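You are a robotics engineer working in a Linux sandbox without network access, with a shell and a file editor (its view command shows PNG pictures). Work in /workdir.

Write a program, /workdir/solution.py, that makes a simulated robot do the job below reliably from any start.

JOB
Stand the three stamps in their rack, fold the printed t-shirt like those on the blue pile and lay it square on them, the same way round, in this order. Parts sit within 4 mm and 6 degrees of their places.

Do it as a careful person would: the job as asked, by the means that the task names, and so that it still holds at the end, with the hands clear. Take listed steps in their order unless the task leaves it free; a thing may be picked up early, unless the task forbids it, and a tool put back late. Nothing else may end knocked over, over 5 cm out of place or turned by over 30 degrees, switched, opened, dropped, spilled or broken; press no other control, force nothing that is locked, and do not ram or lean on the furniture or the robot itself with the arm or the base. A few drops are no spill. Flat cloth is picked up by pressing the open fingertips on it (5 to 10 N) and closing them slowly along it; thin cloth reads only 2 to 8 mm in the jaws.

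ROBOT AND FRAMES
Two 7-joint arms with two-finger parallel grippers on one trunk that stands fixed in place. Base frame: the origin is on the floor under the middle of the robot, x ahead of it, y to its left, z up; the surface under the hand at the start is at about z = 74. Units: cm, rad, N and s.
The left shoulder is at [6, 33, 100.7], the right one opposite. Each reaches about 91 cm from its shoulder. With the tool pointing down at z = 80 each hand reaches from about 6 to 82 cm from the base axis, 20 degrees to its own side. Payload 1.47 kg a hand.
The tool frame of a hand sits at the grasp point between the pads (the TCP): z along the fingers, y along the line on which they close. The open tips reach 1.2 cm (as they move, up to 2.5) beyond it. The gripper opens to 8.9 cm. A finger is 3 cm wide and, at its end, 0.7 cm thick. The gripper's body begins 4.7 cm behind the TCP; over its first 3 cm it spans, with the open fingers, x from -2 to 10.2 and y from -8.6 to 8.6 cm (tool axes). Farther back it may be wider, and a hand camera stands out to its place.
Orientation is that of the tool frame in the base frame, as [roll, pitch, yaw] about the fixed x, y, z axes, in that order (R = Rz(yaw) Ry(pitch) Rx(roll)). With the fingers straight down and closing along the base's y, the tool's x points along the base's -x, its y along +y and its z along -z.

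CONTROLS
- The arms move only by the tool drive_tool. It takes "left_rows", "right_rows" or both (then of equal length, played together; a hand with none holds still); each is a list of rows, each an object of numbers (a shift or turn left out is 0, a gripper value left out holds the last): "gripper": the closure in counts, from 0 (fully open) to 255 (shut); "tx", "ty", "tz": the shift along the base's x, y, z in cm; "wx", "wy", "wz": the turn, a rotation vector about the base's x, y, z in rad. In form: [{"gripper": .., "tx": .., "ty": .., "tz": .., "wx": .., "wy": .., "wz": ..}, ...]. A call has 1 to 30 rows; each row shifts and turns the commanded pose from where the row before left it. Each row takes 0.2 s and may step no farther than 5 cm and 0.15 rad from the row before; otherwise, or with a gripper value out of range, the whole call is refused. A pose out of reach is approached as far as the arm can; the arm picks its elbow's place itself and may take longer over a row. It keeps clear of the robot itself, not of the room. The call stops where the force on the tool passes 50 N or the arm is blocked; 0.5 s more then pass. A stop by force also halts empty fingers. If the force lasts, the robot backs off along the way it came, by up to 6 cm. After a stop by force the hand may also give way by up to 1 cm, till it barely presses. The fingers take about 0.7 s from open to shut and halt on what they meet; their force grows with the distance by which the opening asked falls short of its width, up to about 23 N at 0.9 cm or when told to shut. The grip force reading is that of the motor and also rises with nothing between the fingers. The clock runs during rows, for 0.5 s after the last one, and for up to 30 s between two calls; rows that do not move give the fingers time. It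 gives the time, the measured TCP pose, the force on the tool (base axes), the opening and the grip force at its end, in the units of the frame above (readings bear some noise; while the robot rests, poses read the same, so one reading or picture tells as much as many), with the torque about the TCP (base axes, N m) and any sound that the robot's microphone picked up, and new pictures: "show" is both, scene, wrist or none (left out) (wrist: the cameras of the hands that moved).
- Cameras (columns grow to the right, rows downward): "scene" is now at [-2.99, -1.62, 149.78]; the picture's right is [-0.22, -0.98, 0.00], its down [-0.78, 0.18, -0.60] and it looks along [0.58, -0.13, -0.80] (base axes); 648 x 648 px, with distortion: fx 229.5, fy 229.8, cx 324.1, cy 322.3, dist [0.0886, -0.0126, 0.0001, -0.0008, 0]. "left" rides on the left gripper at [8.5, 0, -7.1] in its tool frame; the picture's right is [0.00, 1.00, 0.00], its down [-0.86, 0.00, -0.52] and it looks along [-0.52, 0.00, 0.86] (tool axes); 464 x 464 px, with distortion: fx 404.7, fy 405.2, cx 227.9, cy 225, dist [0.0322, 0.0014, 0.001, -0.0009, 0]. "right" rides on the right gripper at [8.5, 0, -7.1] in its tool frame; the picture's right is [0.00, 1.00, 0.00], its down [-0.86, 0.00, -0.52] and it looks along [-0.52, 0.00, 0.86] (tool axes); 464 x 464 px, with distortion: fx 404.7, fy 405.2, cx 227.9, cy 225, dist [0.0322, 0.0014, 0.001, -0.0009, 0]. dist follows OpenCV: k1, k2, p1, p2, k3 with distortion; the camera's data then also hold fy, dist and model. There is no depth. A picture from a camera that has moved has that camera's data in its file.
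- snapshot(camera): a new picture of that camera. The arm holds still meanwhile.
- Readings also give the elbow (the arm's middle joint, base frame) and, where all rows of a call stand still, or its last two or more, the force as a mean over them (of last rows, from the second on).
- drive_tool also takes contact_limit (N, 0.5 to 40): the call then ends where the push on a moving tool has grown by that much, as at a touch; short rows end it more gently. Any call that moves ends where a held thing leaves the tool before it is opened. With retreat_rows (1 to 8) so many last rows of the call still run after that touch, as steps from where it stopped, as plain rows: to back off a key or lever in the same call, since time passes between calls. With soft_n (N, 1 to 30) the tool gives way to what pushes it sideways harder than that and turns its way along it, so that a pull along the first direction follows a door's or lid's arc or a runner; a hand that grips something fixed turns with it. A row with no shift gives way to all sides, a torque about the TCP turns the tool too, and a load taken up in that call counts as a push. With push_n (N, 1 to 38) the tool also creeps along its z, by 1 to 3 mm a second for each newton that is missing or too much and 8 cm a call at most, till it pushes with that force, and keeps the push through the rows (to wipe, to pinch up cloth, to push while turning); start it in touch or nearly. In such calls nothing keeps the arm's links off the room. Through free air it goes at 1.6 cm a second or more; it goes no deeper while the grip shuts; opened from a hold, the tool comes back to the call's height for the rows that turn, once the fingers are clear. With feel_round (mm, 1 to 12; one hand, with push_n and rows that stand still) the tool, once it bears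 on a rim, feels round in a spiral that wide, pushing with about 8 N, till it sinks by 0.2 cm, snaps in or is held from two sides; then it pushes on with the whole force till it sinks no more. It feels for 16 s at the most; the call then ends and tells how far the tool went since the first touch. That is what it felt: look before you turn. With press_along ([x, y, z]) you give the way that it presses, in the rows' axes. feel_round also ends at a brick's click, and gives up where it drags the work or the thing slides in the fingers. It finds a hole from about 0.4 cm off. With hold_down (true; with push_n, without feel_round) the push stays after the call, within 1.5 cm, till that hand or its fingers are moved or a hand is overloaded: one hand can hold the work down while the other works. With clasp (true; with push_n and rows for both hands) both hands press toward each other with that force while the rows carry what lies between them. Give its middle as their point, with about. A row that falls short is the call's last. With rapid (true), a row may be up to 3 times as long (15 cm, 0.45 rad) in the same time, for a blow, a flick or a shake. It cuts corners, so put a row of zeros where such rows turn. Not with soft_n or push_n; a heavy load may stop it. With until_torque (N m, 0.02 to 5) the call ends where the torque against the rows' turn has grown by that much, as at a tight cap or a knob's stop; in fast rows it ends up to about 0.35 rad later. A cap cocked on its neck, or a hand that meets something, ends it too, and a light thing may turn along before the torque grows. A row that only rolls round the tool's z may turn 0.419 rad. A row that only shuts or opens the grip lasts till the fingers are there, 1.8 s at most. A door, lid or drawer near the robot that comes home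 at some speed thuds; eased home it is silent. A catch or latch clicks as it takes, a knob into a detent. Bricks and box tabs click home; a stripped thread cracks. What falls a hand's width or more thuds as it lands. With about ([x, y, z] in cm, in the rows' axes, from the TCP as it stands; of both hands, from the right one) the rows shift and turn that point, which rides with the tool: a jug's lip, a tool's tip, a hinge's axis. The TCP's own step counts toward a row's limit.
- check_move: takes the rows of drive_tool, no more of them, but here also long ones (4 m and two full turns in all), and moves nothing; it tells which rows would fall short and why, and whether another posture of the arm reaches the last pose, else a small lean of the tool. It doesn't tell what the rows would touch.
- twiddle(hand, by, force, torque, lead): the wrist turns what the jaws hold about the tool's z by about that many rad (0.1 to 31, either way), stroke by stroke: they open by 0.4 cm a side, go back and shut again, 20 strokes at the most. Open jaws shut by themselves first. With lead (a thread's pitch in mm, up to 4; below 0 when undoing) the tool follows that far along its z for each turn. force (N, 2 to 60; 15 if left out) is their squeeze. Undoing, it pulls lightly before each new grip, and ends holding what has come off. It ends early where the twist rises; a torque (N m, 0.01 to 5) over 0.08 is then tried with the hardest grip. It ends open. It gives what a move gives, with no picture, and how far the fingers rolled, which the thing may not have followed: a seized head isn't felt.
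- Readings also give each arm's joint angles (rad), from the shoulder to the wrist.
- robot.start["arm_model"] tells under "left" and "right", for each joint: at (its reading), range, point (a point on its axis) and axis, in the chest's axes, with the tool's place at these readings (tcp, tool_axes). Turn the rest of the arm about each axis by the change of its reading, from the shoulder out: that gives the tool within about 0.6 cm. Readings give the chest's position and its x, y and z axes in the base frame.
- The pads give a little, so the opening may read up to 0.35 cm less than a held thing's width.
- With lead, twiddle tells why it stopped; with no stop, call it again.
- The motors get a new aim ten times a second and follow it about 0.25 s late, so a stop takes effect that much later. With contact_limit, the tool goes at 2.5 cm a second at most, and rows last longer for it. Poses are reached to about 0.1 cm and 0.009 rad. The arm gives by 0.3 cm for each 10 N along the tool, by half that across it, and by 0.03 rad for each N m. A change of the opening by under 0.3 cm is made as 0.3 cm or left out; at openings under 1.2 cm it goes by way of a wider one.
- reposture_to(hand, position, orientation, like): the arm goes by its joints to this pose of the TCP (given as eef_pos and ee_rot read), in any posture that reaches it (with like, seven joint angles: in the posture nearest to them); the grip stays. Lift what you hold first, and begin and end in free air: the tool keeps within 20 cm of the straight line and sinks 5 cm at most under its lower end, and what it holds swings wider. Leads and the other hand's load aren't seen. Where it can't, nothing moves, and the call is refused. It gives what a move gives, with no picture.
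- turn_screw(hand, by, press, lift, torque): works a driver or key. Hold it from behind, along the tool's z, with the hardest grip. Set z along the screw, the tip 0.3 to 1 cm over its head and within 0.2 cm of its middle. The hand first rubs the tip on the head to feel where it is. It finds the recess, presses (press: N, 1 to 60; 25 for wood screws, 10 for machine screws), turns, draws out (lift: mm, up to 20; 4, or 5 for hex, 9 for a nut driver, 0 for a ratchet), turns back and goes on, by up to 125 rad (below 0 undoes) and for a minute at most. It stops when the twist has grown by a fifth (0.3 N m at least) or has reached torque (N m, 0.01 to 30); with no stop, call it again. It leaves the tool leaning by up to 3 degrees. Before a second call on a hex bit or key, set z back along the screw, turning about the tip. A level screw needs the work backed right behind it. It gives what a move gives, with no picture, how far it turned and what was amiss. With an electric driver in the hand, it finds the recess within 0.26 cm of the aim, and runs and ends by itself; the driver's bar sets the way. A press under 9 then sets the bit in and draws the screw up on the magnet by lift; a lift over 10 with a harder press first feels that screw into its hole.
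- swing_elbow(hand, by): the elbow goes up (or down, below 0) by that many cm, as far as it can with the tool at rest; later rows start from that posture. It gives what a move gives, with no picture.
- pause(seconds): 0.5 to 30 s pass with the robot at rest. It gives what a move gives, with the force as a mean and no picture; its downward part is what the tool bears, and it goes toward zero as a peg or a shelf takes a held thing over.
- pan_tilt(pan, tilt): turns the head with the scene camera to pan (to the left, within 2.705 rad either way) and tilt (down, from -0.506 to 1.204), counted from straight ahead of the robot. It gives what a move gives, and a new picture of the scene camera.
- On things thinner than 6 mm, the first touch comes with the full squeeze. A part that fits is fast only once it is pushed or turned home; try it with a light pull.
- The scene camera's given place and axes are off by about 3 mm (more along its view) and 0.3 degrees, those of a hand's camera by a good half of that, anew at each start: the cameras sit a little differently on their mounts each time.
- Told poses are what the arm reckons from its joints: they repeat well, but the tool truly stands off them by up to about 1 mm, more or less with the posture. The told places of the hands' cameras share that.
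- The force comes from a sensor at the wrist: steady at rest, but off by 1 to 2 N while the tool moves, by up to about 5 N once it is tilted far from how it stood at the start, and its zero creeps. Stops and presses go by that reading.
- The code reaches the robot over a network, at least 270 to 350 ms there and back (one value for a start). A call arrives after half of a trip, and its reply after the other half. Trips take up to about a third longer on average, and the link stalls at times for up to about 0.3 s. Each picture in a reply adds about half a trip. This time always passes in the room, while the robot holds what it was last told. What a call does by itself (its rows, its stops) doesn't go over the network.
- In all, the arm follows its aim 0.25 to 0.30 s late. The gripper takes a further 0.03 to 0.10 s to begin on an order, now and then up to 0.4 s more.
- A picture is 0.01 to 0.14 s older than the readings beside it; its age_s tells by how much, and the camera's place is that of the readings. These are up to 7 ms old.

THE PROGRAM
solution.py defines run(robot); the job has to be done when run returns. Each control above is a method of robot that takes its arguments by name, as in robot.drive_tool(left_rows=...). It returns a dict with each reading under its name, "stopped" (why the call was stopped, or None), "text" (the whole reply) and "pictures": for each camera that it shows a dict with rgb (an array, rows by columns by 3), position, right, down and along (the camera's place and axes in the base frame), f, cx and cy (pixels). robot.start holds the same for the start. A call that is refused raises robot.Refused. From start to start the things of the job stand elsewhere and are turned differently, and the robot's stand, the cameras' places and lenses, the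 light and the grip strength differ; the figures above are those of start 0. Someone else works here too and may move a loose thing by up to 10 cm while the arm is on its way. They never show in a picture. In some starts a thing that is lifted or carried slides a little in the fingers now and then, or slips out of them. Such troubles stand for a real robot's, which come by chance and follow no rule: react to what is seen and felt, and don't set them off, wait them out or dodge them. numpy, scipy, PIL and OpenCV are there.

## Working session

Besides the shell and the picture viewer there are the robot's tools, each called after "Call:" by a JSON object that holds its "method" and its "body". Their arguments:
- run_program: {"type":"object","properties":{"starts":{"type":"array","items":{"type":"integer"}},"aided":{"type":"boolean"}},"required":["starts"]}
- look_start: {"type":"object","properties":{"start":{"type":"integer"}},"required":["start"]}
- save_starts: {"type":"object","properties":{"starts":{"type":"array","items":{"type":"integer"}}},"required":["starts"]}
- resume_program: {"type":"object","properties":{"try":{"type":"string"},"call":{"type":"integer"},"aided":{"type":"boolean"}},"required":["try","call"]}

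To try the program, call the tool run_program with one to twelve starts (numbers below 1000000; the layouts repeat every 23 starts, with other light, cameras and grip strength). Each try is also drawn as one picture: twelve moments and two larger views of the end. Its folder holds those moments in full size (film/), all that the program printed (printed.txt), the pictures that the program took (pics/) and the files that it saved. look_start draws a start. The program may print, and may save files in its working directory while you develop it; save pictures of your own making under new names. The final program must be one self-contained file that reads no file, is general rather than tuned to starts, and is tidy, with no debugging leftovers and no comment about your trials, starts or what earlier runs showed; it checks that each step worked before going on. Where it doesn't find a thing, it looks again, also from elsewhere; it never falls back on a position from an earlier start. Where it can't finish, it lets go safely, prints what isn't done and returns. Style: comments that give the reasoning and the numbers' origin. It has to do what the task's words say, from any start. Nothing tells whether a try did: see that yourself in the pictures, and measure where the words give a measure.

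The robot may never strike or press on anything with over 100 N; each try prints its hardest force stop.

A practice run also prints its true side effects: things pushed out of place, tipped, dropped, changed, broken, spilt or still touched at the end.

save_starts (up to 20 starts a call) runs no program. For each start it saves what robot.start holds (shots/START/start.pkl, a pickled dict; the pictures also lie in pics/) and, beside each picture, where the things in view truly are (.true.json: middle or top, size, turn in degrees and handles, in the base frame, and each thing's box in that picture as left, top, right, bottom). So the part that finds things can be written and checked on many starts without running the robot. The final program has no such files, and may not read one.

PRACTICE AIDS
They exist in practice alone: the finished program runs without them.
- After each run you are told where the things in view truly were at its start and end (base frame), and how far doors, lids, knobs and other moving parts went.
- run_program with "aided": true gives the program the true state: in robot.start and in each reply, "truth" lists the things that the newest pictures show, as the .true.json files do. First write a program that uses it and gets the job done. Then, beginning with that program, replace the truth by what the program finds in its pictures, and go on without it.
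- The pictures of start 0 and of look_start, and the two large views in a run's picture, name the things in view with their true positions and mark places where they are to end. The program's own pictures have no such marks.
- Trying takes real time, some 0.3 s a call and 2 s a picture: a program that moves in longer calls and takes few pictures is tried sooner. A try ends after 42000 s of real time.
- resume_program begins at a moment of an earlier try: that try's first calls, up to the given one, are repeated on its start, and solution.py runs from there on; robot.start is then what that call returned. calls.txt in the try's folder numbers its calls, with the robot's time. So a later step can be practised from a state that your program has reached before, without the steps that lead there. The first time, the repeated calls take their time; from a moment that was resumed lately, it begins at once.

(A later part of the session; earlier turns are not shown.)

```bash
cd /workdir/dev; cat p3_see.py; cat st.py; cat own.py; cat track.py; cat side.py; ls ../runs/019_start0 ../runs/019_start0/pics | head -30
```

```text
# ----------------------------------------------------------------------- seeing shirts

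# Sizes as hand pictures from above show them. A shirt's own origin is the middle of its print,
# with x towards the collar. Lying flat it reaches from -28 to 16.5 that way, its body is 33
# wide, and its sleeves begin at x = 0 and span 50.
PRINT_RADIUS = 6.6
HEM, COLLAR = -28.0, 16.5
FOLDED = (11.45, 9.45)  # half the length and width of the shirts on the pile
PRINT_OFFSET = -3.8  # of a folded shirt's print from its middle
PILE_TOP = TABLE + 4.1
CLOTH = TABLE + 0.4  # the top of the flat shirt


class Shirt:
    """A shirt's outline, folded or not, in its own axes."""

    def __init__(self, plan, shape, print_middle):
        self.area = shape.sum() / plan.scale ** 2
        points, rim = plan.points[shape], plan.points[shape & ~ndimage.binary_erosion(shape)]
        self.place = Place(*print_middle, self.axis_of(rim - print_middle))
        self.points, self.rim = self.place.to_own(points), self.place.to_own(rim)
        # The print lies in the collar's half of the length, but in the other once that is folded.
        self.point_collar(bearing(print_middle - points.mean(axis=0)) + 180 * self.is_packet)

    @staticmethod
    def axis_of(rim):
        """Hem, seams and folds are straight and square to each other, so along the right axes
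        the outline's points heap up at a few values."""
        def heaping(yaw):
            counts = [np.histogram(values, 800, (-40, 40))[0].astype(float)
                      for values in (rim @ spin([0, 0, yaw]))[:, :2].T]
            return np.sum(ndimage.gaussian_filter1d(counts, 4) ** 2)
        return max(np.arange(0, 90, 0.25), key=heaping)

    def point_collar(self, yaw):
        """Of the four ways that the axes may point, take the one nearest to `yaw`."""
        turn = 90 * round((yaw - self.place.yaw) / 90)
        self.place = self.place._replace(yaw=wrap(self.place.yaw + turn))
        self.points, self.rim = (part @ spin([0, 0, turn]) for part in (self.points, self.rim))
        return self

    def span(self, axis, at, breadth=0.5):
        """Where the cloth begins and ends along an axis, at `at` on the other one."""
        values = self.points[np.abs(self.points[:, 1 - axis] - at) < breadth, axis]
        if not len(values):
            raise Mishap("the t-shirt does not have the shape that it should")
        return values.min(), values.max()

    @property
    def box(self):
        """The lowest and the highest x and y."""
        return self.points[:, :2].min(axis=0), self.points[:, :2].max(axis=0)

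    @property
    def centre(self):
        """The middle of the box, with the shirt's yaw."""
        return self.place.at(*np.mean(self.box, axis=0), self.place.z)

    @property
    def size(self):
        return self.box[1] - self.box[0]

    @property
    def is_packet(self):
        """Folded both ways. Before its last fold it is still 35 cm long."""
        return self.size.max() < 29


def find_print(plan, area):
    """The middle of the print-sized disc within `area` that holds least blue, or None."""
    dots = area & plan.seen & ~plan.cloth()
    density = ndimage.gaussian_filter(dots.astype(float), PRINT_RADIUS / 2 * plan.scale)
    if density.max() < 0.45:  # the dots cover three quarters of the print
        return None
    middle = plan.points[np.unravel_index(density.argmax(), density.shape)]
    for _ in range(3):
        disc = np.linalg.norm(plan.points - middle, axis=-1) < PRINT_RADIUS + 1
        middle = plan.points[disc & dots].mean(axis=0)
    return middle


def hull_of(mask):
    hull = np.zeros(mask.shape, np.uint8)
    if mask.any():
        fill_hull(hull, np.argwhere(mask)[:, ::-1])
    return hull > 0


def find_shirts(plan):
    """The blue shapes with a print on them."""
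    labels, count = ndimage.label(ndimage.binary_opening(plan.cloth()))
    shirts = []
    for shape in (labels == label for label in range(1, count + 1)):
        if shape.sum() < 150 * plan.scale ** 2:  # half the blue of a folded shirt
            continue
        # On a folded shirt the print reaches the fold, so it is no hole in the blue.
        hull = hull_of(shape)
        middle = find_print(plan, hull)
        if middle is not None:
            disc = np.linalg.norm(plan.points - middle, axis=-1) < PRINT_RADIUS + 1
            shirts.append(Shirt(plan, ndimage.binary_fill_holes(shape | disc & hull), middle))
    return shirts


def find_clutter(picture):
    """Points of the table, as complex numbers, that are hidden by anything but the shirts."""
    plan = Plan(picture, (75, -35, TABLE), 55, 1)
    shirts = ndimage.binary_fill_holes(plan.grown(plan.cloth(), 3))
    return flat(plan.points[ndimage.binary_opening(~plan.bare() & ~shirts)])


def gap_to_box(points, place, half_x, half_y):
    """The distance of complex points from a rectangle; negative inside it."""
    own = (points - flat(place)) / heading(place.yaw)
    x, y = np.abs(own.real) - half_x, np.abs(own.imag) - half_y
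    return np.hypot(np.maximum(x, 0), np.maximum(y, 0)) + np.minimum(np.maximum(x, y), 0)
# usage: st.py run starts which(index list of STEREO marks) ncols -- ortho picture + stereo height map, in the true pile's axes for the last one
from t11 import *
S=9
def heights(Ps,place,z0,half=(15,14)):
    xs=-np.arange(-half[0],half[0],1/S); ys=-np.arange(-half[1],half[1],1/S); X,Y=np.meshgrid(xs,ys,indexing='ij')
    zs=np.arange(73.9,z0+5.2,0.12); base=place._replace(z=0).to_base(np.stack([X,Y,0*X],-1))
    T=[]
    for P in Ps:
        t=ndimage.gaussian_filter(P.light,1.0)-ndimage.gaussian_filter(P.light,5); T.append((t/np.sqrt(ndimage.gaussian_filter(t*t,5)+1e-5)).astype(np.float32))
    C=[]
    for z in zs:
        W=[cv2.remap(t,P.project(base+(0,0,z)).astype(np.float32),None,cv2.INTER_CUBIC) for t,P in zip(T,Ps)]
        C.append(cv2.GaussianBlur(np.var(W,axis=0),(0,0),5))
    H=ndimage.median_filter(zs[np.argmin(C,axis=0)],9); base[...,2]=H
    rgb=np.mean([cv2.remap(P.rgb,P.project(base).astype(np.float32),None,cv2.INTER_CUBIC) for P in Ps[:2]],axis=0)
    return (255*(rgb/255)**.75).astype(np.uint8),H,X,Y
if __name__=='__main__':
  ims=[]
  starts=sys.argv[2].split(',')
  if starts==['all']: starts=sorted((r.split('start')[1] for r in glob.glob(f'/workdir/runs/{sys.argv[1]}_start*')),key=int)
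  for s in starts:
    run=f'{sys.argv[1]}_start{s}'; t=open(f'/workdir/runs/{run}/log.txt').read()
    M=re.findall(r'STEREO (.*)\n@(\d+)',t)
    for i in map(int,sys.argv[3].split(',')):
        if i>=len(M): continue
        place=Place(*eval(M[i][0])); n=int(M[i][1]); Ps=[getpic(run,n+k,'right') for k in range(3)]; z0=74
        if place.z>79:
            p=max((x for x in Ps[0].truth if x['name'].startswith('folded')),key=lambda x:x['centre'][2],default=None)
            if p is None or p['centre'][2]<76: p=[x for l in runpics(run)[1] for x in l[4] if x['name'].startswith('folded') and x['centre'][2]>76][-1]
            place=Place(*p['centre'],p['yaw']+90); z0=78.1
        rgb,H,X,Y=heights(Ps,place,z0); H=H-z0
        hm=cv2.applyColorMap((np.clip((H+.5)/5,0,1)*255).astype(np.uint8),cv2.COLORMAP_TURBO)[...,::-1].copy()
        for im in (rgb,hm): cv2.rectangle(im,(int((14-9.45)*S),int((15-11.45)*S)),(int((14+9.45)*S),int((15+11.45)*S)),(255,255,255),1)
        m=(abs(X+1)<9)&(abs(Y)<8); cv2.putText(hm,'%.1f %.1f %.1f'%tuple(np.percentile(H[m],(10,50,95))),(3,16),0,.5,(255,255,255),1); cv2.putText(rgb,s,(3,16),0,.6,(255,0,0),2)
        ims+=[rgb,hm]
  save('a.png',grid(ims,int(sys.argv[4])))
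# true hem corners / sleeve tips / neck in the shirt's measured axes, at each measure from the strip on
import re,sys,glob,numpy as np
for R in sorted(glob.glob(f'/workdir/runs/{sys.argv[1]}_start*'),key=lambda r:int(r.split('start')[1])):
    t=open(R+'/log.txt').read().split('SHIRT')[-1]; out=[]
    M=re.findall(r'# shirt (\[.*?\]) \S+ (\[\[.*?\]\]).*\n   T (\[.*?\]) (\S+) (\[\[.*?\]\]) (\[.*?\])',t)
    for p,box,c,top,oc,neck in M:
        p,box,oc=eval(p),np.array(eval(box)),np.array(eval(oc))
        if np.ptp(box[:,1])>30 or abs(p[2]-78.1)<.05: continue
        z=((oc[:,0]-p[0])+1j*(oc[:,1]-p[1]))/np.exp(1j*np.radians(p[3]))
        out.append((np.ptp(box[:,0])>30,'%.1fx%.1f t%s '%(*np.ptp(box,axis=0),top)+' '.join('%.0f,%.0f'%(a.real,a.imag) for a in z)))
    strips=[o for s,o in out if s]; pk=[o for s,o in out if not s]
    print(R.split('start')[1].ljust(3),' | '.join(o.ljust(42) for o in strips[-1:]+pk[:1]+pk[1:][-1:]))
# the transfer in the true pile's axes: hand tips, mass centre, hem corners, neck, pile shift
import re,sys,glob,pickle,numpy as np
from scipy.spatial.transform import Rotation
starts=sys.argv[2].split(',')
if starts==['all']: starts=sorted((r.split('start')[1] for r in glob.glob(f'/workdir/runs/{sys.argv[1]}_start*')),key=int)
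for s in starts:
    R=f'/workdir/runs/{sys.argv[1]}_start{s}'; txt=open(R+'/log.txt').read()
    if 'PACKET' not in txt: print(s,'no packet'); continue
    L=pickle.load(open(R+'/log.pkl','rb')); n0=int(re.findall(r'@(\d+)',txt.split('PACKET')[1])[0])
    top=lambda tr:[t for t in tr or [] if t['name'].startswith('folded') and t['centre'][2]>76]
    p=[top(l[4])[0] for l in L if l[0]<n0 and top(l[4])][-1]; c=complex(*p['centre'][:2]); h=np.exp(1j*np.radians(p['yaw']+90))
    o=lambda v:(complex(*v[:2])-c)/h; f=lambda z:'%5.1f,%5.1f'%(z.real,z.imag)
    print('==',s,'pile',p['centre'][:2],p['yaw']+90,*re.findall(r'# (beside.*|lean slide.*)',txt)); last=None
    for n,cam,_,st,tr in L:
        t=[t for t in tr or [] if t['name'].startswith('printed')]
        if n<n0 or not t or t[0]['centre']==last: continue
        t=t[0]; last=t['centre']; M=Rotation.from_euler('xyz',st['right_ee_rot']).as_matrix(); tip=np.array(st['right_eef_pos'])+2.4*M[:,2]
        print(n,'tip',f(o(tip)),'%4.1f'%(tip[2]-78.1),'w%.1f'%st['right_gripper_width'],'| c',f(o(t['centre'])),'hem',*[f(o(k)) for k in t['own_corners'][:2]],'neck',f(o(t['neck'])),'ax %3.0f'%np.angle(o(t['neck'])-o(t['centre']),deg=True),'top',t['top_z'],*['pile '+f(o(q['centre']))+' %d'%(q['yaw']-p['yaw']) for q in top(tr)])
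from util import *
import sys,glob
from PIL import Image
ims=[]
for R in sorted(glob.glob(f'/workdir/runs/{sys.argv[1]}_start*'),key=lambda r:int(r.split('start')[1])):
    f=sorted(glob.glob(R+'/pics/*_right.png'))[int(sys.argv[2])]; im=np.array(Image.open(f).convert('RGB')); im=(255*(im/255)**.75).astype(np.uint8)[40:400].copy()
    cv2.putText(im,R.split('start')[1],(3,20),0,.7,(255,0,0),2); ims.append(im)
save('a.png',grid(ims,4))
../runs/019_start0:
calls.txt
film
film.png
log.pkl
log.txt
pics
printed.txt
solution.py

../runs/019_start0/pics:
000_left.json
000_left.png
000_right.json
000_right.png
000_scene.json
000_scene.png
004_scene.json
004_scene.png
005_scene.json
005_scene.png
007_left.json
007_left.png
010_scene.json
010_scene.png
012_left.json
012_left.png
015_left.json
015_left.png
016_left.json
```

```bash
cd /workdir/dev; python track.py 019 all | cut -c1-170 | awk '/^==/{print; next} {print}' | grep -v "tip *[3-9][0-9]\." | head -170
```

```text
== 0 pile [54.7, -59.0] -2.0 lean slide 14.0 beside [28.78, 9.27, -2.1] 26.5
138 tip  -4.0, -0.2 29.5 w8.9 | c -12.9, 50.0 hem  -7.8, 53.0  -7.6, 44.4 neck  -1.2, 47.7 ax -11 top 78.2 pile   0.0,  0.0 0
140 tip -13.7, 53.1 -3.6 w8.9 | c -12.9, 50.0 hem  -7.9, 53.0  -7.6, 44.4 neck  -1.2, 47.8 ax -11 top 77.7
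145 tip  25.4,  8.0 27.4 w8.9 | c  27.4,  8.5 hem  29.4, 13.9  35.1,  7.8 neck  37.8, 14.5 ax  30 top 78.0 pile   0.0,  0.0 0
156 tip  -4.1, -0.1 31.0 w8.9 | c  -2.2, -0.2 hem   2.2,  3.9   5.5, -3.9 neck   9.5, -0.4 ax  -1 top 81.8 pile   0.0,  0.0 0
185 tip  -4.1, -0.2 31.0 w8.9 | c  -2.2, -0.1 hem   2.2,  3.9   5.5, -3.9 neck   9.4,  0.0 ax   1 top 81.8 pile   0.0,  0.0 0
== 1 pile [52.0, -52.9] -4.0 lean slide 12.0 beside [29.23, 8.9, -2.1] 23.5
172 tip  -4.1, -0.1 29.5 w8.9 | c -16.6, 42.0 hem -10.9, 45.0 -10.9, 36.1 neck  -4.9, 38.7 ax -16 top 77.6 pile   0.0,  0.0 0
179 tip  25.2,  8.5 27.3 w8.9 | c  27.8,  8.3 hem  30.2, 14.2  35.9,  7.8 neck  38.8, 13.6 ax  26 top 77.5 pile   0.0,  0.0 0
190 tip  -4.1, -0.0 31.0 w8.9 | c  -1.8,  0.2 hem   3.3,  4.9   6.2, -3.2 neck   9.7,  1.6 ax   7 top 81.9 pile  -1.1, -0.3 1
198 tip  -3.8, -4.0  2.2 w1.4 | c  -1.8,  0.2 hem   3.3,  4.9   6.2, -3.2 neck   9.7,  1.6 ax   7 top 81.9 pile  -1.1, -0.3 1
203 tip   3.1, -3.8  2.2 w1.5 | c  -1.8,  0.1 hem   3.3,  4.9   6.2, -3.2 neck   9.7,  1.6 ax   7 top 81.9 pile  -1.1, -0.3 1
219 tip  -4.1, -0.0 31.0 w8.9 | c  -1.7, -0.0 hem   3.6,  4.8   6.2, -3.2 neck   9.9,  1.0 ax   5 top 81.7 pile  -1.1, -0.3 1
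== 4 pile [59.1, -66.0] 15.0 lean slide 18.0 beside [28.84, 7.94, -2.1] 20.25
148 tip  -4.2,  0.5 29.5 w8.9 | c   7.7, 66.9 hem  15.4, 66.6   9.2, 61.3 neck  17.6, 61.2 ax -30 top 78.4 pile   0.0,  0.0 0
150 tip   7.9, 71.3 -3.7 w8.9 | c   7.7, 67.0 hem  15.3, 66.7   9.2, 61.3 neck  17.8, 61.3 ax -30 top 78.4
155 tip  22.9,  7.9 27.1 w8.9 | c  27.9,  6.9 hem  33.1, 12.6  33.2,  4.7 neck  38.6, 11.3 ax  22 top 78.3 pile   0.0,  0.0 0
166 tip  -4.3,  0.6 31.0 w8.9 | c  -1.3, -0.1 hem   6.2,  3.3   3.6, -3.9 neck   9.6,  0.0 ax   0 top 83.2 pile   0.0,  0.0 0
174 tip  -4.3, -4.1  2.3 w1.5 | c  -1.3, -0.1 hem   6.2,  3.3   3.5, -3.9 neck   9.5, -0.1 ax   0 top 82.5 pile   0.0,  0.0 0
179 tip   2.9, -4.1  2.2 w1.5 | c  -1.3, -0.2 hem   6.2,  3.3   3.3, -4.1 neck   9.5, -0.2 ax   0 top 81.7 pile   0.0,  0.0 0
184 tip  -4.2,  0.6 30.9 w8.9 | c  -1.3, -0.5 hem   6.1,  3.2   3.3, -4.8 neck   9.4, -0.5 ax  -0 top 82.5 pile   0.0,  0.0 0
195 tip  -4.3,  0.5 31.0 w8.9 | c  -1.3, -0.3 hem   5.9,  3.3   3.3, -4.4 neck   9.1,  0.1 ax   2 top 82.6 pile   0.0,  0.0 0
== 5 pile [56.0, -43.9] -9.0 lean slide 14.0 beside [29.01, 7.13, -2.1] 16.75
174 tip  -4.1, -0.4 29.5 w8.8 | c -14.5, 41.0 hem  -6.4, 45.8  -8.7, 35.9 neck  -2.2, 40.5 ax  -3 top 77.5 pile   0.0,  0.0 0
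181 tip  25.4,  5.7 27.6 w8.8 | c  27.8,  5.8 hem  33.0, 13.7  35.4,  3.9 neck  39.2, 11.1 ax  25 top 77.7 pile   0.0,  0.0 0
192 tip  -4.1, -0.3 31.0 w8.9 | c  -2.6, -0.4 hem   5.2,  5.6   4.6, -3.6 neck   9.4,  1.7 ax  10 top 81.9 pile   0.0,  0.0 0
205 tip   2.9, -3.9  2.2 w1.5 | c  -2.7, -1.0 hem   5.1,  5.6   4.7, -3.6 neck   9.2, -0.1 ax   5 top 82.2 pile   0.0,  0.0 0
210 tip  -4.2, -0.3 31.0 w8.9 | c  -2.7, -1.1 hem   5.1,  5.6   4.6, -3.6 neck   9.3, -0.5 ax   3 top 82.2 pile   0.0,  0.0 0
223 tip  -4.2, -0.3 31.0 w8.8 | c  -2.7, -0.9 hem   4.9,  6.0   4.6, -3.6 neck   9.4,  0.4 ax   6 top 82.1 pile   0.0,  0.0 0
== 6 pile [59.7, -58.2] -3.0 lean slide 28.0 beside [28.63, 6.99, -2.1] 15.75
189 tip  -4.0, -0.4 29.5 w8.9 | c -13.7, 57.0 hem  -6.9, 59.5 -10.0, 51.6 neck  -2.2, 54.8 ax -11 top 78.0 pile   0.0,  0.0 0
191 tip -16.0, 60.3 -3.6 w8.9 | c -13.8, 57.0 hem  -6.9, 59.5 -10.1, 51.6 neck  -2.2, 54.8 ax -11 top 78.0
196 tip  22.8,  6.6 26.9 w8.9 | c  27.4,  6.3 hem  32.3, 12.0  33.4,  3.6 neck  38.6, 10.4 ax  20 top 77.9 pile   0.0,  0.0 0
207 tip  -4.0, -0.4 31.0 w8.8 | c  -1.0,  0.2 hem   5.1,  4.1   5.0, -3.4 neck   8.6,  1.4 ax   7 top 82.3 pile  -5.8, -0.4 -1
215 tip  -3.9, -4.2  2.4 w1.5 | c  -1.0,  0.2 hem   5.1,  4.1   4.9, -3.4 neck   8.6,  1.3 ax   6 top 82.0 pile  -5.8, -0.4 -1
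220 tip   3.2, -4.2  2.3 w1.5 | c  -0.9, -0.0 hem   5.1,  4.1   5.2, -3.4 neck   8.8,  1.1 ax   7 top 81.7 pile  -5.8, -0.4 -1
225 tip  -4.1, -0.3 31.0 w8.9 | c  -0.8, -0.0 hem   5.2,  4.1   5.3, -3.5 neck   8.8,  1.2 ax   7 top 81.7 pile  -5.8, -0.4 -1
232 tip   4.0, -0.3  0.9 w8.9 | c  -0.8, -0.0 hem   5.4,  4.0   5.3, -3.5 neck   8.9,  1.1 ax   7 top 81.6 pile  -5.8, -0.4 -1
236 tip  -4.1, -0.4 30.9 w8.9 | c  -0.7, -0.2 hem   5.7,  3.7   5.4, -3.9 neck   8.9,  0.3 ax   3 top 81.6 pile  -5.8, -0.4 -1
== 8 pile [46.9, -54.8] -1.0 lean slide 2.02 beside [28.71, 7.11, -2.1] 16.25
138 tip  -3.9, -0.5 29.5 w8.9 | c  -9.3, 49.2 hem  -5.4, 51.0  -5.4, 43.8 neck   1.9, 46.5 ax -14 top 78.1 pile   0.0,  0.0 0
140 tip  -9.2, 50.1 -3.5 w8.9 | c  -9.3, 49.2 hem  -5.5, 50.9  -5.5, 43.8 neck   2.0, 46.2 ax -15 top 77.6
145 tip  25.6,  6.0 27.3 w8.9 | c  27.4,  6.4 hem  29.6,  9.8  33.5,  3.8 neck  38.8,  9.6 ax  16 top 77.7 pile   0.0,  0.0 0
156 tip  -4.0, -0.2 31.0 w8.9 | c  -2.0,  0.1 hem   1.5,  2.6   4.1, -3.9 neck   9.6, -0.3 ax  -2 top 81.8 pile  -0.4, -0.0 -1
164 tip  -3.9, -4.2  2.3 w1.5 | c  -2.0,  0.1 hem   1.5,  2.6   4.1, -3.9 neck   9.6, -0.3 ax  -2 top 81.8 pile  -0.4, -0.0 -1
181 tip   0.3, -0.2  0.9 w8.8 | c  -1.9,  0.1 hem   1.7,  2.4   4.2, -3.9 neck   9.7, -0.2 ax  -1 top 81.7 pile  -0.4, -0.0 -1
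185 tip  -4.0, -0.3 31.0 w8.8 | c  -1.9, -0.0 hem   1.8,  2.3   4.2, -4.0 neck   9.8, -0.7 ax  -3 top 81.8 pile  -0.4, -0.0 -1
== 9 pile [54.4, -56.4] 13.0 lean slide 10.0 beside [28.92, 7.06, -2.1] 19.25
148 tip  -4.2,  0.3 29.5 w8.9 | c   7.4, 55.5 hem  16.3, 54.4  11.3, 49.1 neck  17.5, 48.8 ax -33 top 77.7 pile   0.0,  0.0 0
155 tip  25.4,  6.8 27.3 w8.9 | c  27.6,  6.6 hem  33.9, 12.8  35.0,  5.8 neck  39.1, 10.5 ax  19 top 77.8 pile   0.0,  0.0 0
166 tip  -4.2,  0.4 31.0 w8.9 | c  -2.1,  0.3 hem   6.5,  4.1   5.7, -2.6 neck   9.7,  0.4 ax   1 top 81.7 pile   0.0,  0.0 0
174 tip  -4.0, -4.2  2.3 w1.4 | c  -2.1,  0.3 hem   6.5,  4.1   5.7, -2.6 neck   9.7,  0.4 ax   1 top 81.7 pile   0.0,  0.0 0
179 tip   3.0, -4.2  2.2 w1.5 | c  -2.1,  0.2 hem   6.5,  4.1   5.7, -2.6 neck   9.6,  0.4 ax   1 top 81.7 pile   0.0,  0.0 0
191 tip   0.1, -0.1  0.8 w8.9 | c  -2.0,  0.2 hem   6.5,  4.1   5.7, -2.6 neck   9.8,  0.5 ax   2 top 81.7 pile   0.0,  0.0 0
195 tip  -4.1,  0.4 31.0 w8.9 | c  -2.1, -0.0 hem   6.5,  4.1   5.6, -2.7 neck   9.7, -0.3 ax  -1 top 81.6 pile   0.0,  0.0 0
== 10 pile [50.3, -52.8] 5.0 lean slide 4.01 beside [29.34, 6.92, -2.1] 19.5
138 tip  -4.2,  0.1 29.5 w8.9 | c  -3.0, 48.2 hem   6.0, 49.4   2.1, 39.6 neck   8.3, 44.1 ax -20 top 77.2 pile   0.0,  0.0 0
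140 tip  -2.9, 49.9 -3.6 w8.9 | c  -3.0, 48.2 hem   6.0, 49.4   2.1, 39.6 neck   8.3, 44.1 ax -20 top 77.2
145 tip  25.4,  6.7 27.4 w8.9 | c  28.2,  6.5 hem  34.1, 13.5  37.8,  3.5 neck  39.3, 11.1 ax  23 top 77.3 pile   0.0,  0.0 0
156 tip  -4.1,  0.3 31.0 w8.9 | c  -1.5,  0.3 hem   6.7,  4.9   7.6, -4.2 neck  10.2,  1.3 ax   5 top 82.0 pile   0.0,  0.0 0
169 tip   3.0, -4.0  2.3 w1.5 | c  -1.5,  0.2 hem   6.7,  4.9   7.6, -4.2 neck  10.1,  1.3 ax   5 top 82.0 pile   0.0,  0.0 0
174 tip  -4.2,  0.3 31.0 w8.9 | c  -1.5,  0.2 hem   6.7,  4.9   7.5, -4.2 neck  10.1,  1.3 ax   5 top 82.0 pile   0.0,  0.0 0
== 12 pile [68.0, -69.5] -2.0 lean slide 32.0 beside [20.78, 20.99, -2.1] 48.75
169 tip  -4.1, -0.3 29.5 w8.9 | c -19.2, 65.1 hem -14.8, 68.8 -13.3, 61.4 neck  -7.1, 65.9 ax   4 top 77.3 pile   0.0,  0.0 0
171 tip -19.6, 69.8 -3.6 w8.9 | c -19.2, 65.2 hem -14.8, 68.9 -13.3, 61.4 neck  -7.0, 66.0 ax   4 top 77.4
176 tip  14.3, 20.5 26.4 w8.9 | c  20.0, 19.9 hem  20.4, 25.7  26.7, 22.1 neck  27.8, 29.7 ax  52 top 78.3 pile   0.0,  0.0 0
187 tip  -4.2, -0.2 31.0 w8.9 | c  -1.3,  1.1 hem   3.4,  5.0   6.7, -1.8 neck  10.0,  3.0 ax   9 top 82.3 pile  -0.8, -0.4 -5
200 tip   3.0, -4.1  3.0 w1.6 | c  -1.3,  1.0 hem   3.5,  5.0   6.7, -1.8 neck  10.1,  2.9 ax   9 top 82.0 pile  -0.8, -0.4 -5
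205 tip  -4.2, -0.2 30.9 w8.9 | c  -1.3,  1.2 hem   3.5,  5.3   6.8, -1.6 neck  10.0,  3.3 ax  10 top 82.0 pile  -0.8, -0.4 -5
216 tip  -4.2, -0.1 31.1 w8.9 | c  -1.3,  1.1 hem   3.6,  5.1   6.8, -1.7 neck  10.1,  3.1 ax  10 top 81.7 pile  -0.8, -0.4 -5
== 18 pile [57.4, -64.9] -12.0 lean slide 26.0 beside [27.14, 15.56, -2.1] 37.5
138 tip  -3.9, -0.6 29.5 w8.9 | c -25.1, 54.0 hem -16.9, 55.2 -18.4, 48.6 neck -13.1, 52.3 ax  -8 top 77.7 pile   0.0,  0.0 0
145 tip  21.7, 13.2 27.0 w8.9 | c  26.3, 14.3 hem  31.3, 21.1  34.9, 15.4 neck  35.8, 21.8 ax  38 top 77.8 pile   0.0,  0.0 0
156 tip  -4.0, -0.4 31.0 w8.9 | c  -1.8,  0.0 hem   6.1,  1.9   6.2, -3.7 neck  10.0,  0.8 ax   4 top 81.7 pile   0.0,  0.0 0
164 tip  -3.9, -4.0  2.3 w1.4 | c  -1.8,  0.0 hem   6.1,  1.9   6.2, -3.7 neck  10.0,  0.8 ax   4 top 81.6 pile   0.0,  0.0 0
169 tip   3.1, -4.1  2.3 w1.5 | c  -2.0, -0.3 hem   6.0,  1.9   6.2, -4.1 neck   9.8,  0.5 ax   4 top 81.8 pile   0.0,  0.0 0
174 tip  -3.9, -0.5 30.9 w8.9 | c  -1.9, -0.7 hem   6.2,  1.8   6.0, -4.9 neck  10.0, -0.6 ax   0 top 81.5 pile   0.0,  0.0 0
181 tip   0.2,  0.0  0.9 w8.9 | c  -1.8, -0.7 hem   6.2,  1.8   6.0, -4.9 neck   9.9, -0.5 ax   1 top 81.5 pile   0.0,  0.0 0
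185 tip  -4.1, -0.4 31.0 w8.9 | c  -1.9, -0.4 hem   6.2,  1.8   6.1, -4.7 neck   9.9,  0.5 ax   4 top 81.6 pile   0.0,  0.0 0
== 19 pile [67.8, -65.5] -12.0 lean slide 28.0 beside [17.82, 23.55, -2.1] 63.75
158 tip  -4.2, -0.6 29.5 w8.8 | c -30.2, 56.0 hem -28.6, 60.3 -22.1, 53.9 neck -18.2, 59.1 ax  14 top 77.5 pile   0.0,  0.0 0
160 tip -31.4, 60.8 -3.6 w8.9 | c -30.1, 56.1 hem -28.5, 60.4 -22.1, 53.9 neck -18.0, 58.9 ax  13 top 77.4
165 tip  10.4, 21.5 26.5 w8.8 | c  17.0, 22.1 hem  14.6, 26.0  23.5, 27.4 neck  22.0, 33.7 ax  67 top 77.9 pile   0.0,  0.0 0
176 tip  -4.3, -0.5 31.0 w8.9 | c  -1.9, -0.4 hem   1.0,  3.5   5.9, -4.3 neck  10.3, -0.3 ax   1 top 81.4 pile   0.0,  0.0 0
201 tip  -0.2, -0.0  0.9 w8.9 | c  -1.9, -0.4 hem   1.0,  3.4   5.9, -4.3 neck  10.3, -0.2 ax   1 top 81.4 pile   0.0,  0.0 0
205 tip  -4.2, -0.5 30.9 w8.9 | c  -1.9, -0.3 hem   1.0,  3.6   5.9, -4.3 neck  10.3,  0.3 ax   3 top 81.4 pile   0.0,  0.0 0
== 20 pile [62.3, -48.4] -14.0 lean slide 32.0 beside [27.3, 14.94, -2.1] 39.75
164 tip  -3.8, -0.5 29.5 w8.9 | c -27.2, 39.7 hem -20.3, 43.1 -21.3, 35.5 neck -15.2, 38.8 ax  -4 top 77.7 pile   0.0,  0.0 0
171 tip  19.2, 12.5 26.5 w8.9 | c  26.3, 14.2 hem  29.0, 21.6  33.7, 15.4 neck  35.6, 22.2 ax  41 top 77.5 pile   0.0,  0.0 0
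182 tip  -4.0, -0.5 31.0 w8.9 | c  -1.4,  1.4 hem   5.8,  6.2   6.4, -0.9 neck  10.5,  2.8 ax   7 top 82.0 pile   0.0,  0.0 0
195 tip   3.1, -3.9  2.3 w1.5 | c  -1.4,  1.5 hem   5.8,  6.2   6.3, -0.9 neck  10.4,  2.8 ax   6 top 81.8 pile   0.0,  0.0 0
200 tip  -3.9, -0.6 31.0 w8.9 | c  -1.3,  1.6 hem   5.8,  6.3   6.4, -0.8 neck  10.4,  3.2 ax   8 top 81.8 pile   0.0,  0.0 0
207 tip   0.2,  0.1  0.8 w8.9 | c  -1.3,  1.6 hem   5.8,  6.3   6.4, -0.8 neck  10.4,  3.2 ax   8 top 81.8 pile   0.0,  0.0 0
211 tip  -3.9, -0.4 30.9 w8.9 | c  -1.3,  1.5 hem   5.8,  6.3   6.4, -1.0 neck  10.5,  2.8 ax   6 top 81.8 pile   0.0,  0.0 0
```

```bash
cd /workdir/dev; python st.py 019 all 2 6; cp a.png drag019.png
```

```text
(no output)
```

View /workdir/dev/drag019.png

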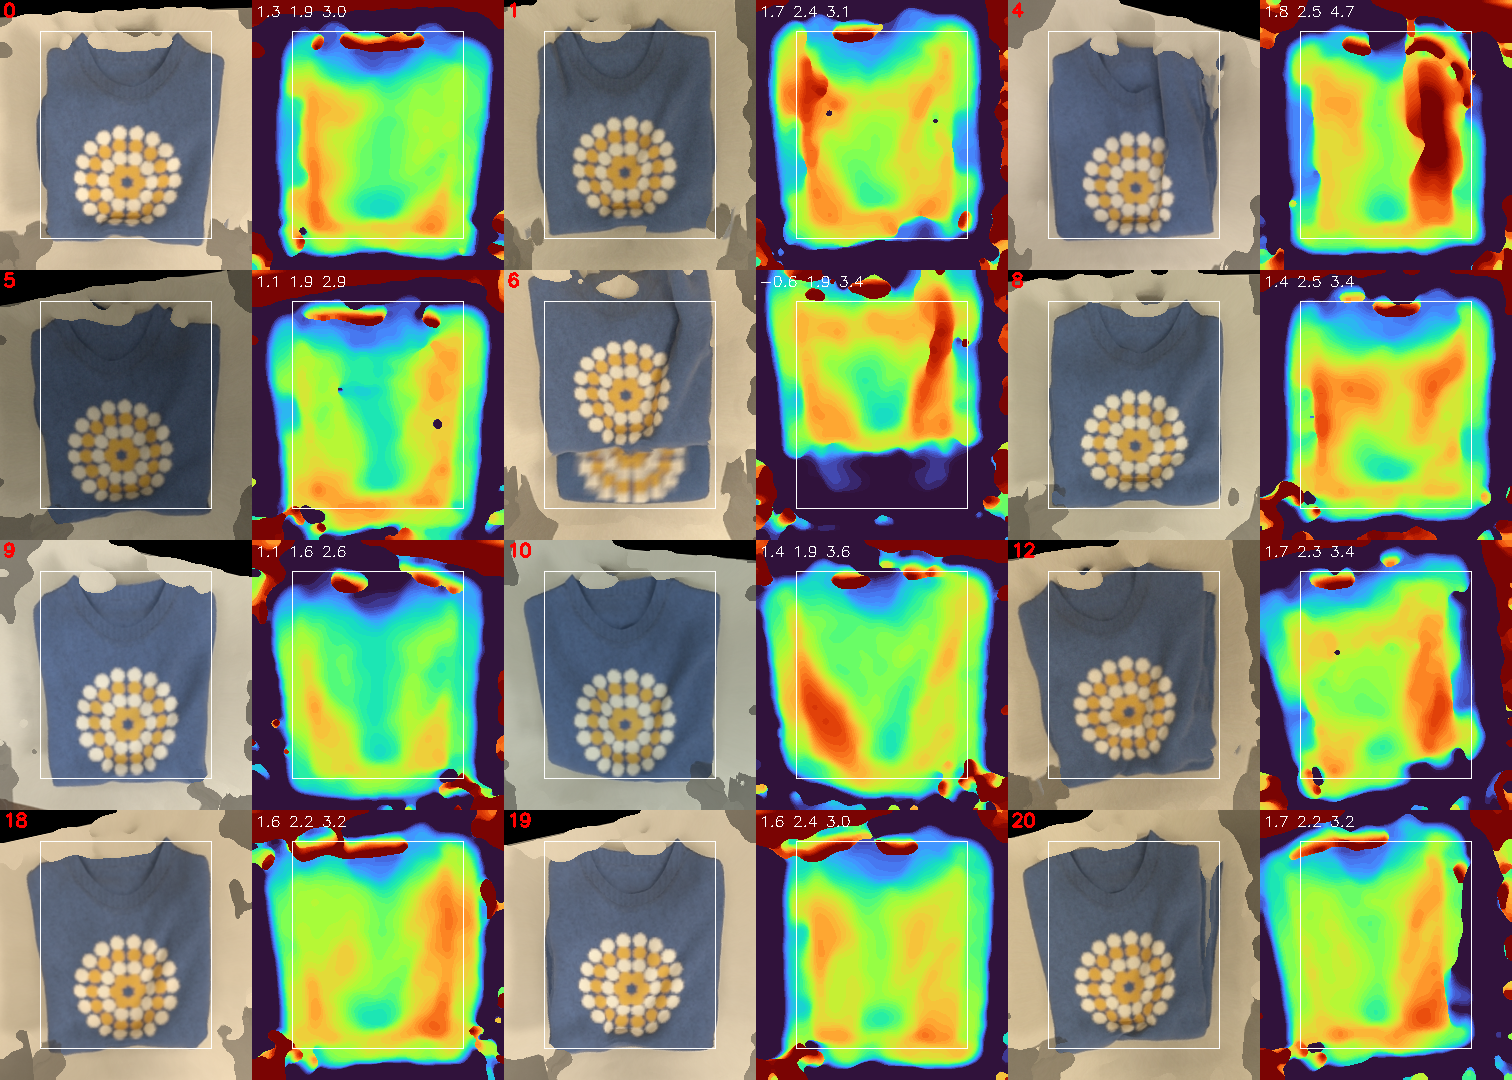

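```bash
cd /workdir/dev; python st.py 019 all 4 6; cp a.png trim019.png
```

```text
(no output)
```

View /workdir/dev/trim019.png

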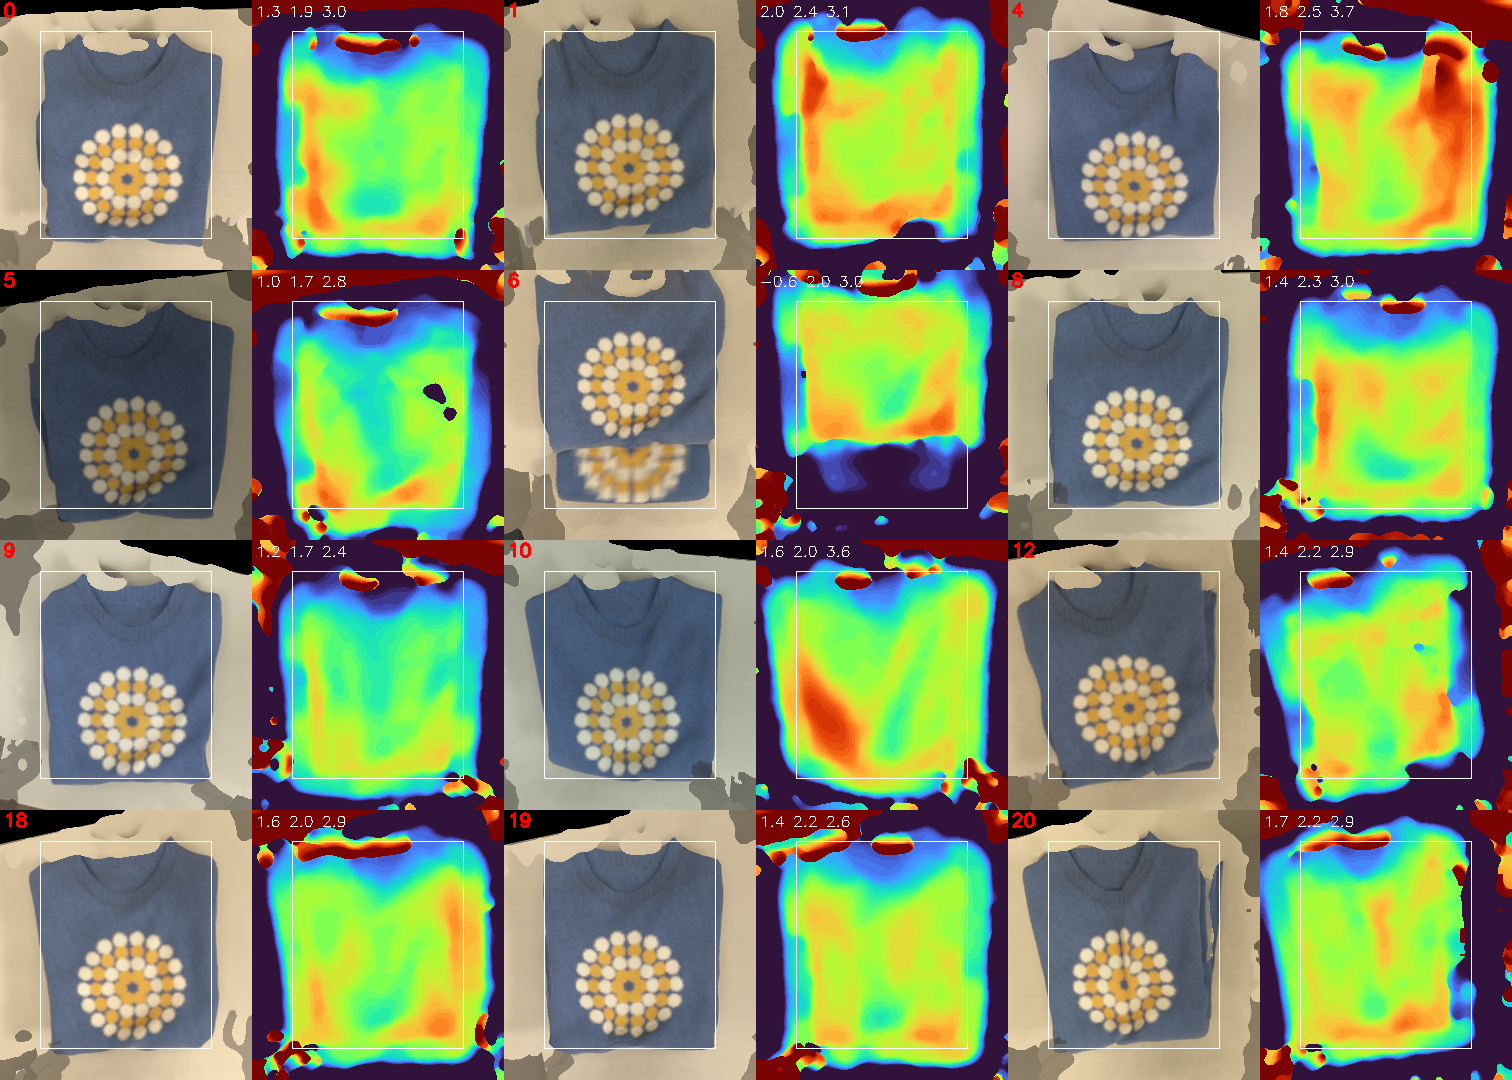

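```bash
cd /workdir/runs; for r in 018 019; do for d in $(ls -d ${r}_start* | sort -t t -k3 -n); do echo "$d $(grep -h '# turn\|lean sideways' $d/log.txt | tr -d '\n#') $(grep -h 'noturn' $d/log.txt | tr -d '\n#' | sed 's/ *noturn/;/g'| cut -c1-150) $(grep -ho 'edges up to.*' $d/log.txt | tail -1| sed 's/[a-z,'"'"']//g')"; done; done
```

```text
018_start2     turn 20.0    lean sideways 0.0     1.9     1.7       8 
018_start3     turn 30.0    lean sideways 27.0     1.3     0.8       5 .
018_start7     turn 30.0    lean sideways 9.0     1.2     0.7       2 .
018_start11     turn 70.0    lean sideways 42.0     2.1     1.4       10 
018_start12     turn 65.0    lean sideways 33.0     1.0     0.1       5 .
018_start13     turn 20.0    lean sideways 0.0     1.5     1.1       4 .
018_start14     turn 20.0    lean sideways 21.0     0.9     0.8       4 .
018_start17     turn 20.0    lean sideways 0.0     1.4     0.8       5 .
018_start18     turn 40.0    lean sideways 18.0     1.4     0.5       6 .
018_start19     turn 70.0    lean sideways 33.0     1.2     0.5       4 .
018_start20     turn 40.0    lean sideways 24.0     1.2     0.4       4 .
018_start22     turn 20.0    lean sideways 18.0     0.5     0.8       0 .
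019_start0     turn 25.0    lean sideways 0.0 ; 20.0 55.85 61.66 2.49    0.9     0.9       4 .
019_start1     turn 25.0    lean sideways 0.0 ; 20.0 52.76 62.07 2.78    0.7     0.9       1 .
019_start4     turn 20.0    lean sideways 6.0     0.4     0.3       4 .
019_start5     turn 20.0    lean sideways 0.0     1.8     2.9       3 
019_start6     turn 20.0    lean sideways 12.0     4.4     2.3       2 
019_start8     turn 20.0    lean sideways 0.0     0.7     0.7       2 .
019_start9     turn 20.0    lean sideways 0.0     0.6     0.8       2 .
019_start10     turn 20.0    lean sideways 0.0     2.0     2.9       3 
019_start12     turn 60.0    lean sideways 24.0 ; 20.0 71.13 69.95 1.1; 25.0 70.35 69.42 3.69; 30.0 69.49 68.71 6.19; 35.0 68.55 67.82 8.56; 40.0 67.53 66.75 9.0; 45.0 66.45 65.5 9.0; 50.0 65.3 64.0    2.1     2.1       8 
019_start18     turn 40.0    lean sideways 15.0 ; 20.0 62.82 61.92 -1.82; 25.0 62.07 62.16 -1.91; 30.0 61.25 62.26 -0.35; 35.0 60.34 62.21 2.44    1.2     1.8       4 .
019_start19     turn 70.0    lean sideways 24.0 ; 20.0 72.48 70.33 -3.81; 25.0 71.73 70.08 -3.18; 30.0 70.9 69.65 -1.32; 35.0 69.99 69.03 1.22; 40.0 68.99 68.23 3.67; 45.0 67.91 67.24 6.03; 50.0 66.    0.7     0.9       0 .
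019_start20     turn 40.0    lean sideways 21.0 ; 20.0 65.55 61.91 -4.47; 25.0 64.87 62.02 -3.76; 30.0 64.11 61.94 -1.32; 35.0 63.27 62.19 1.06    2.6     1.8       8 
```

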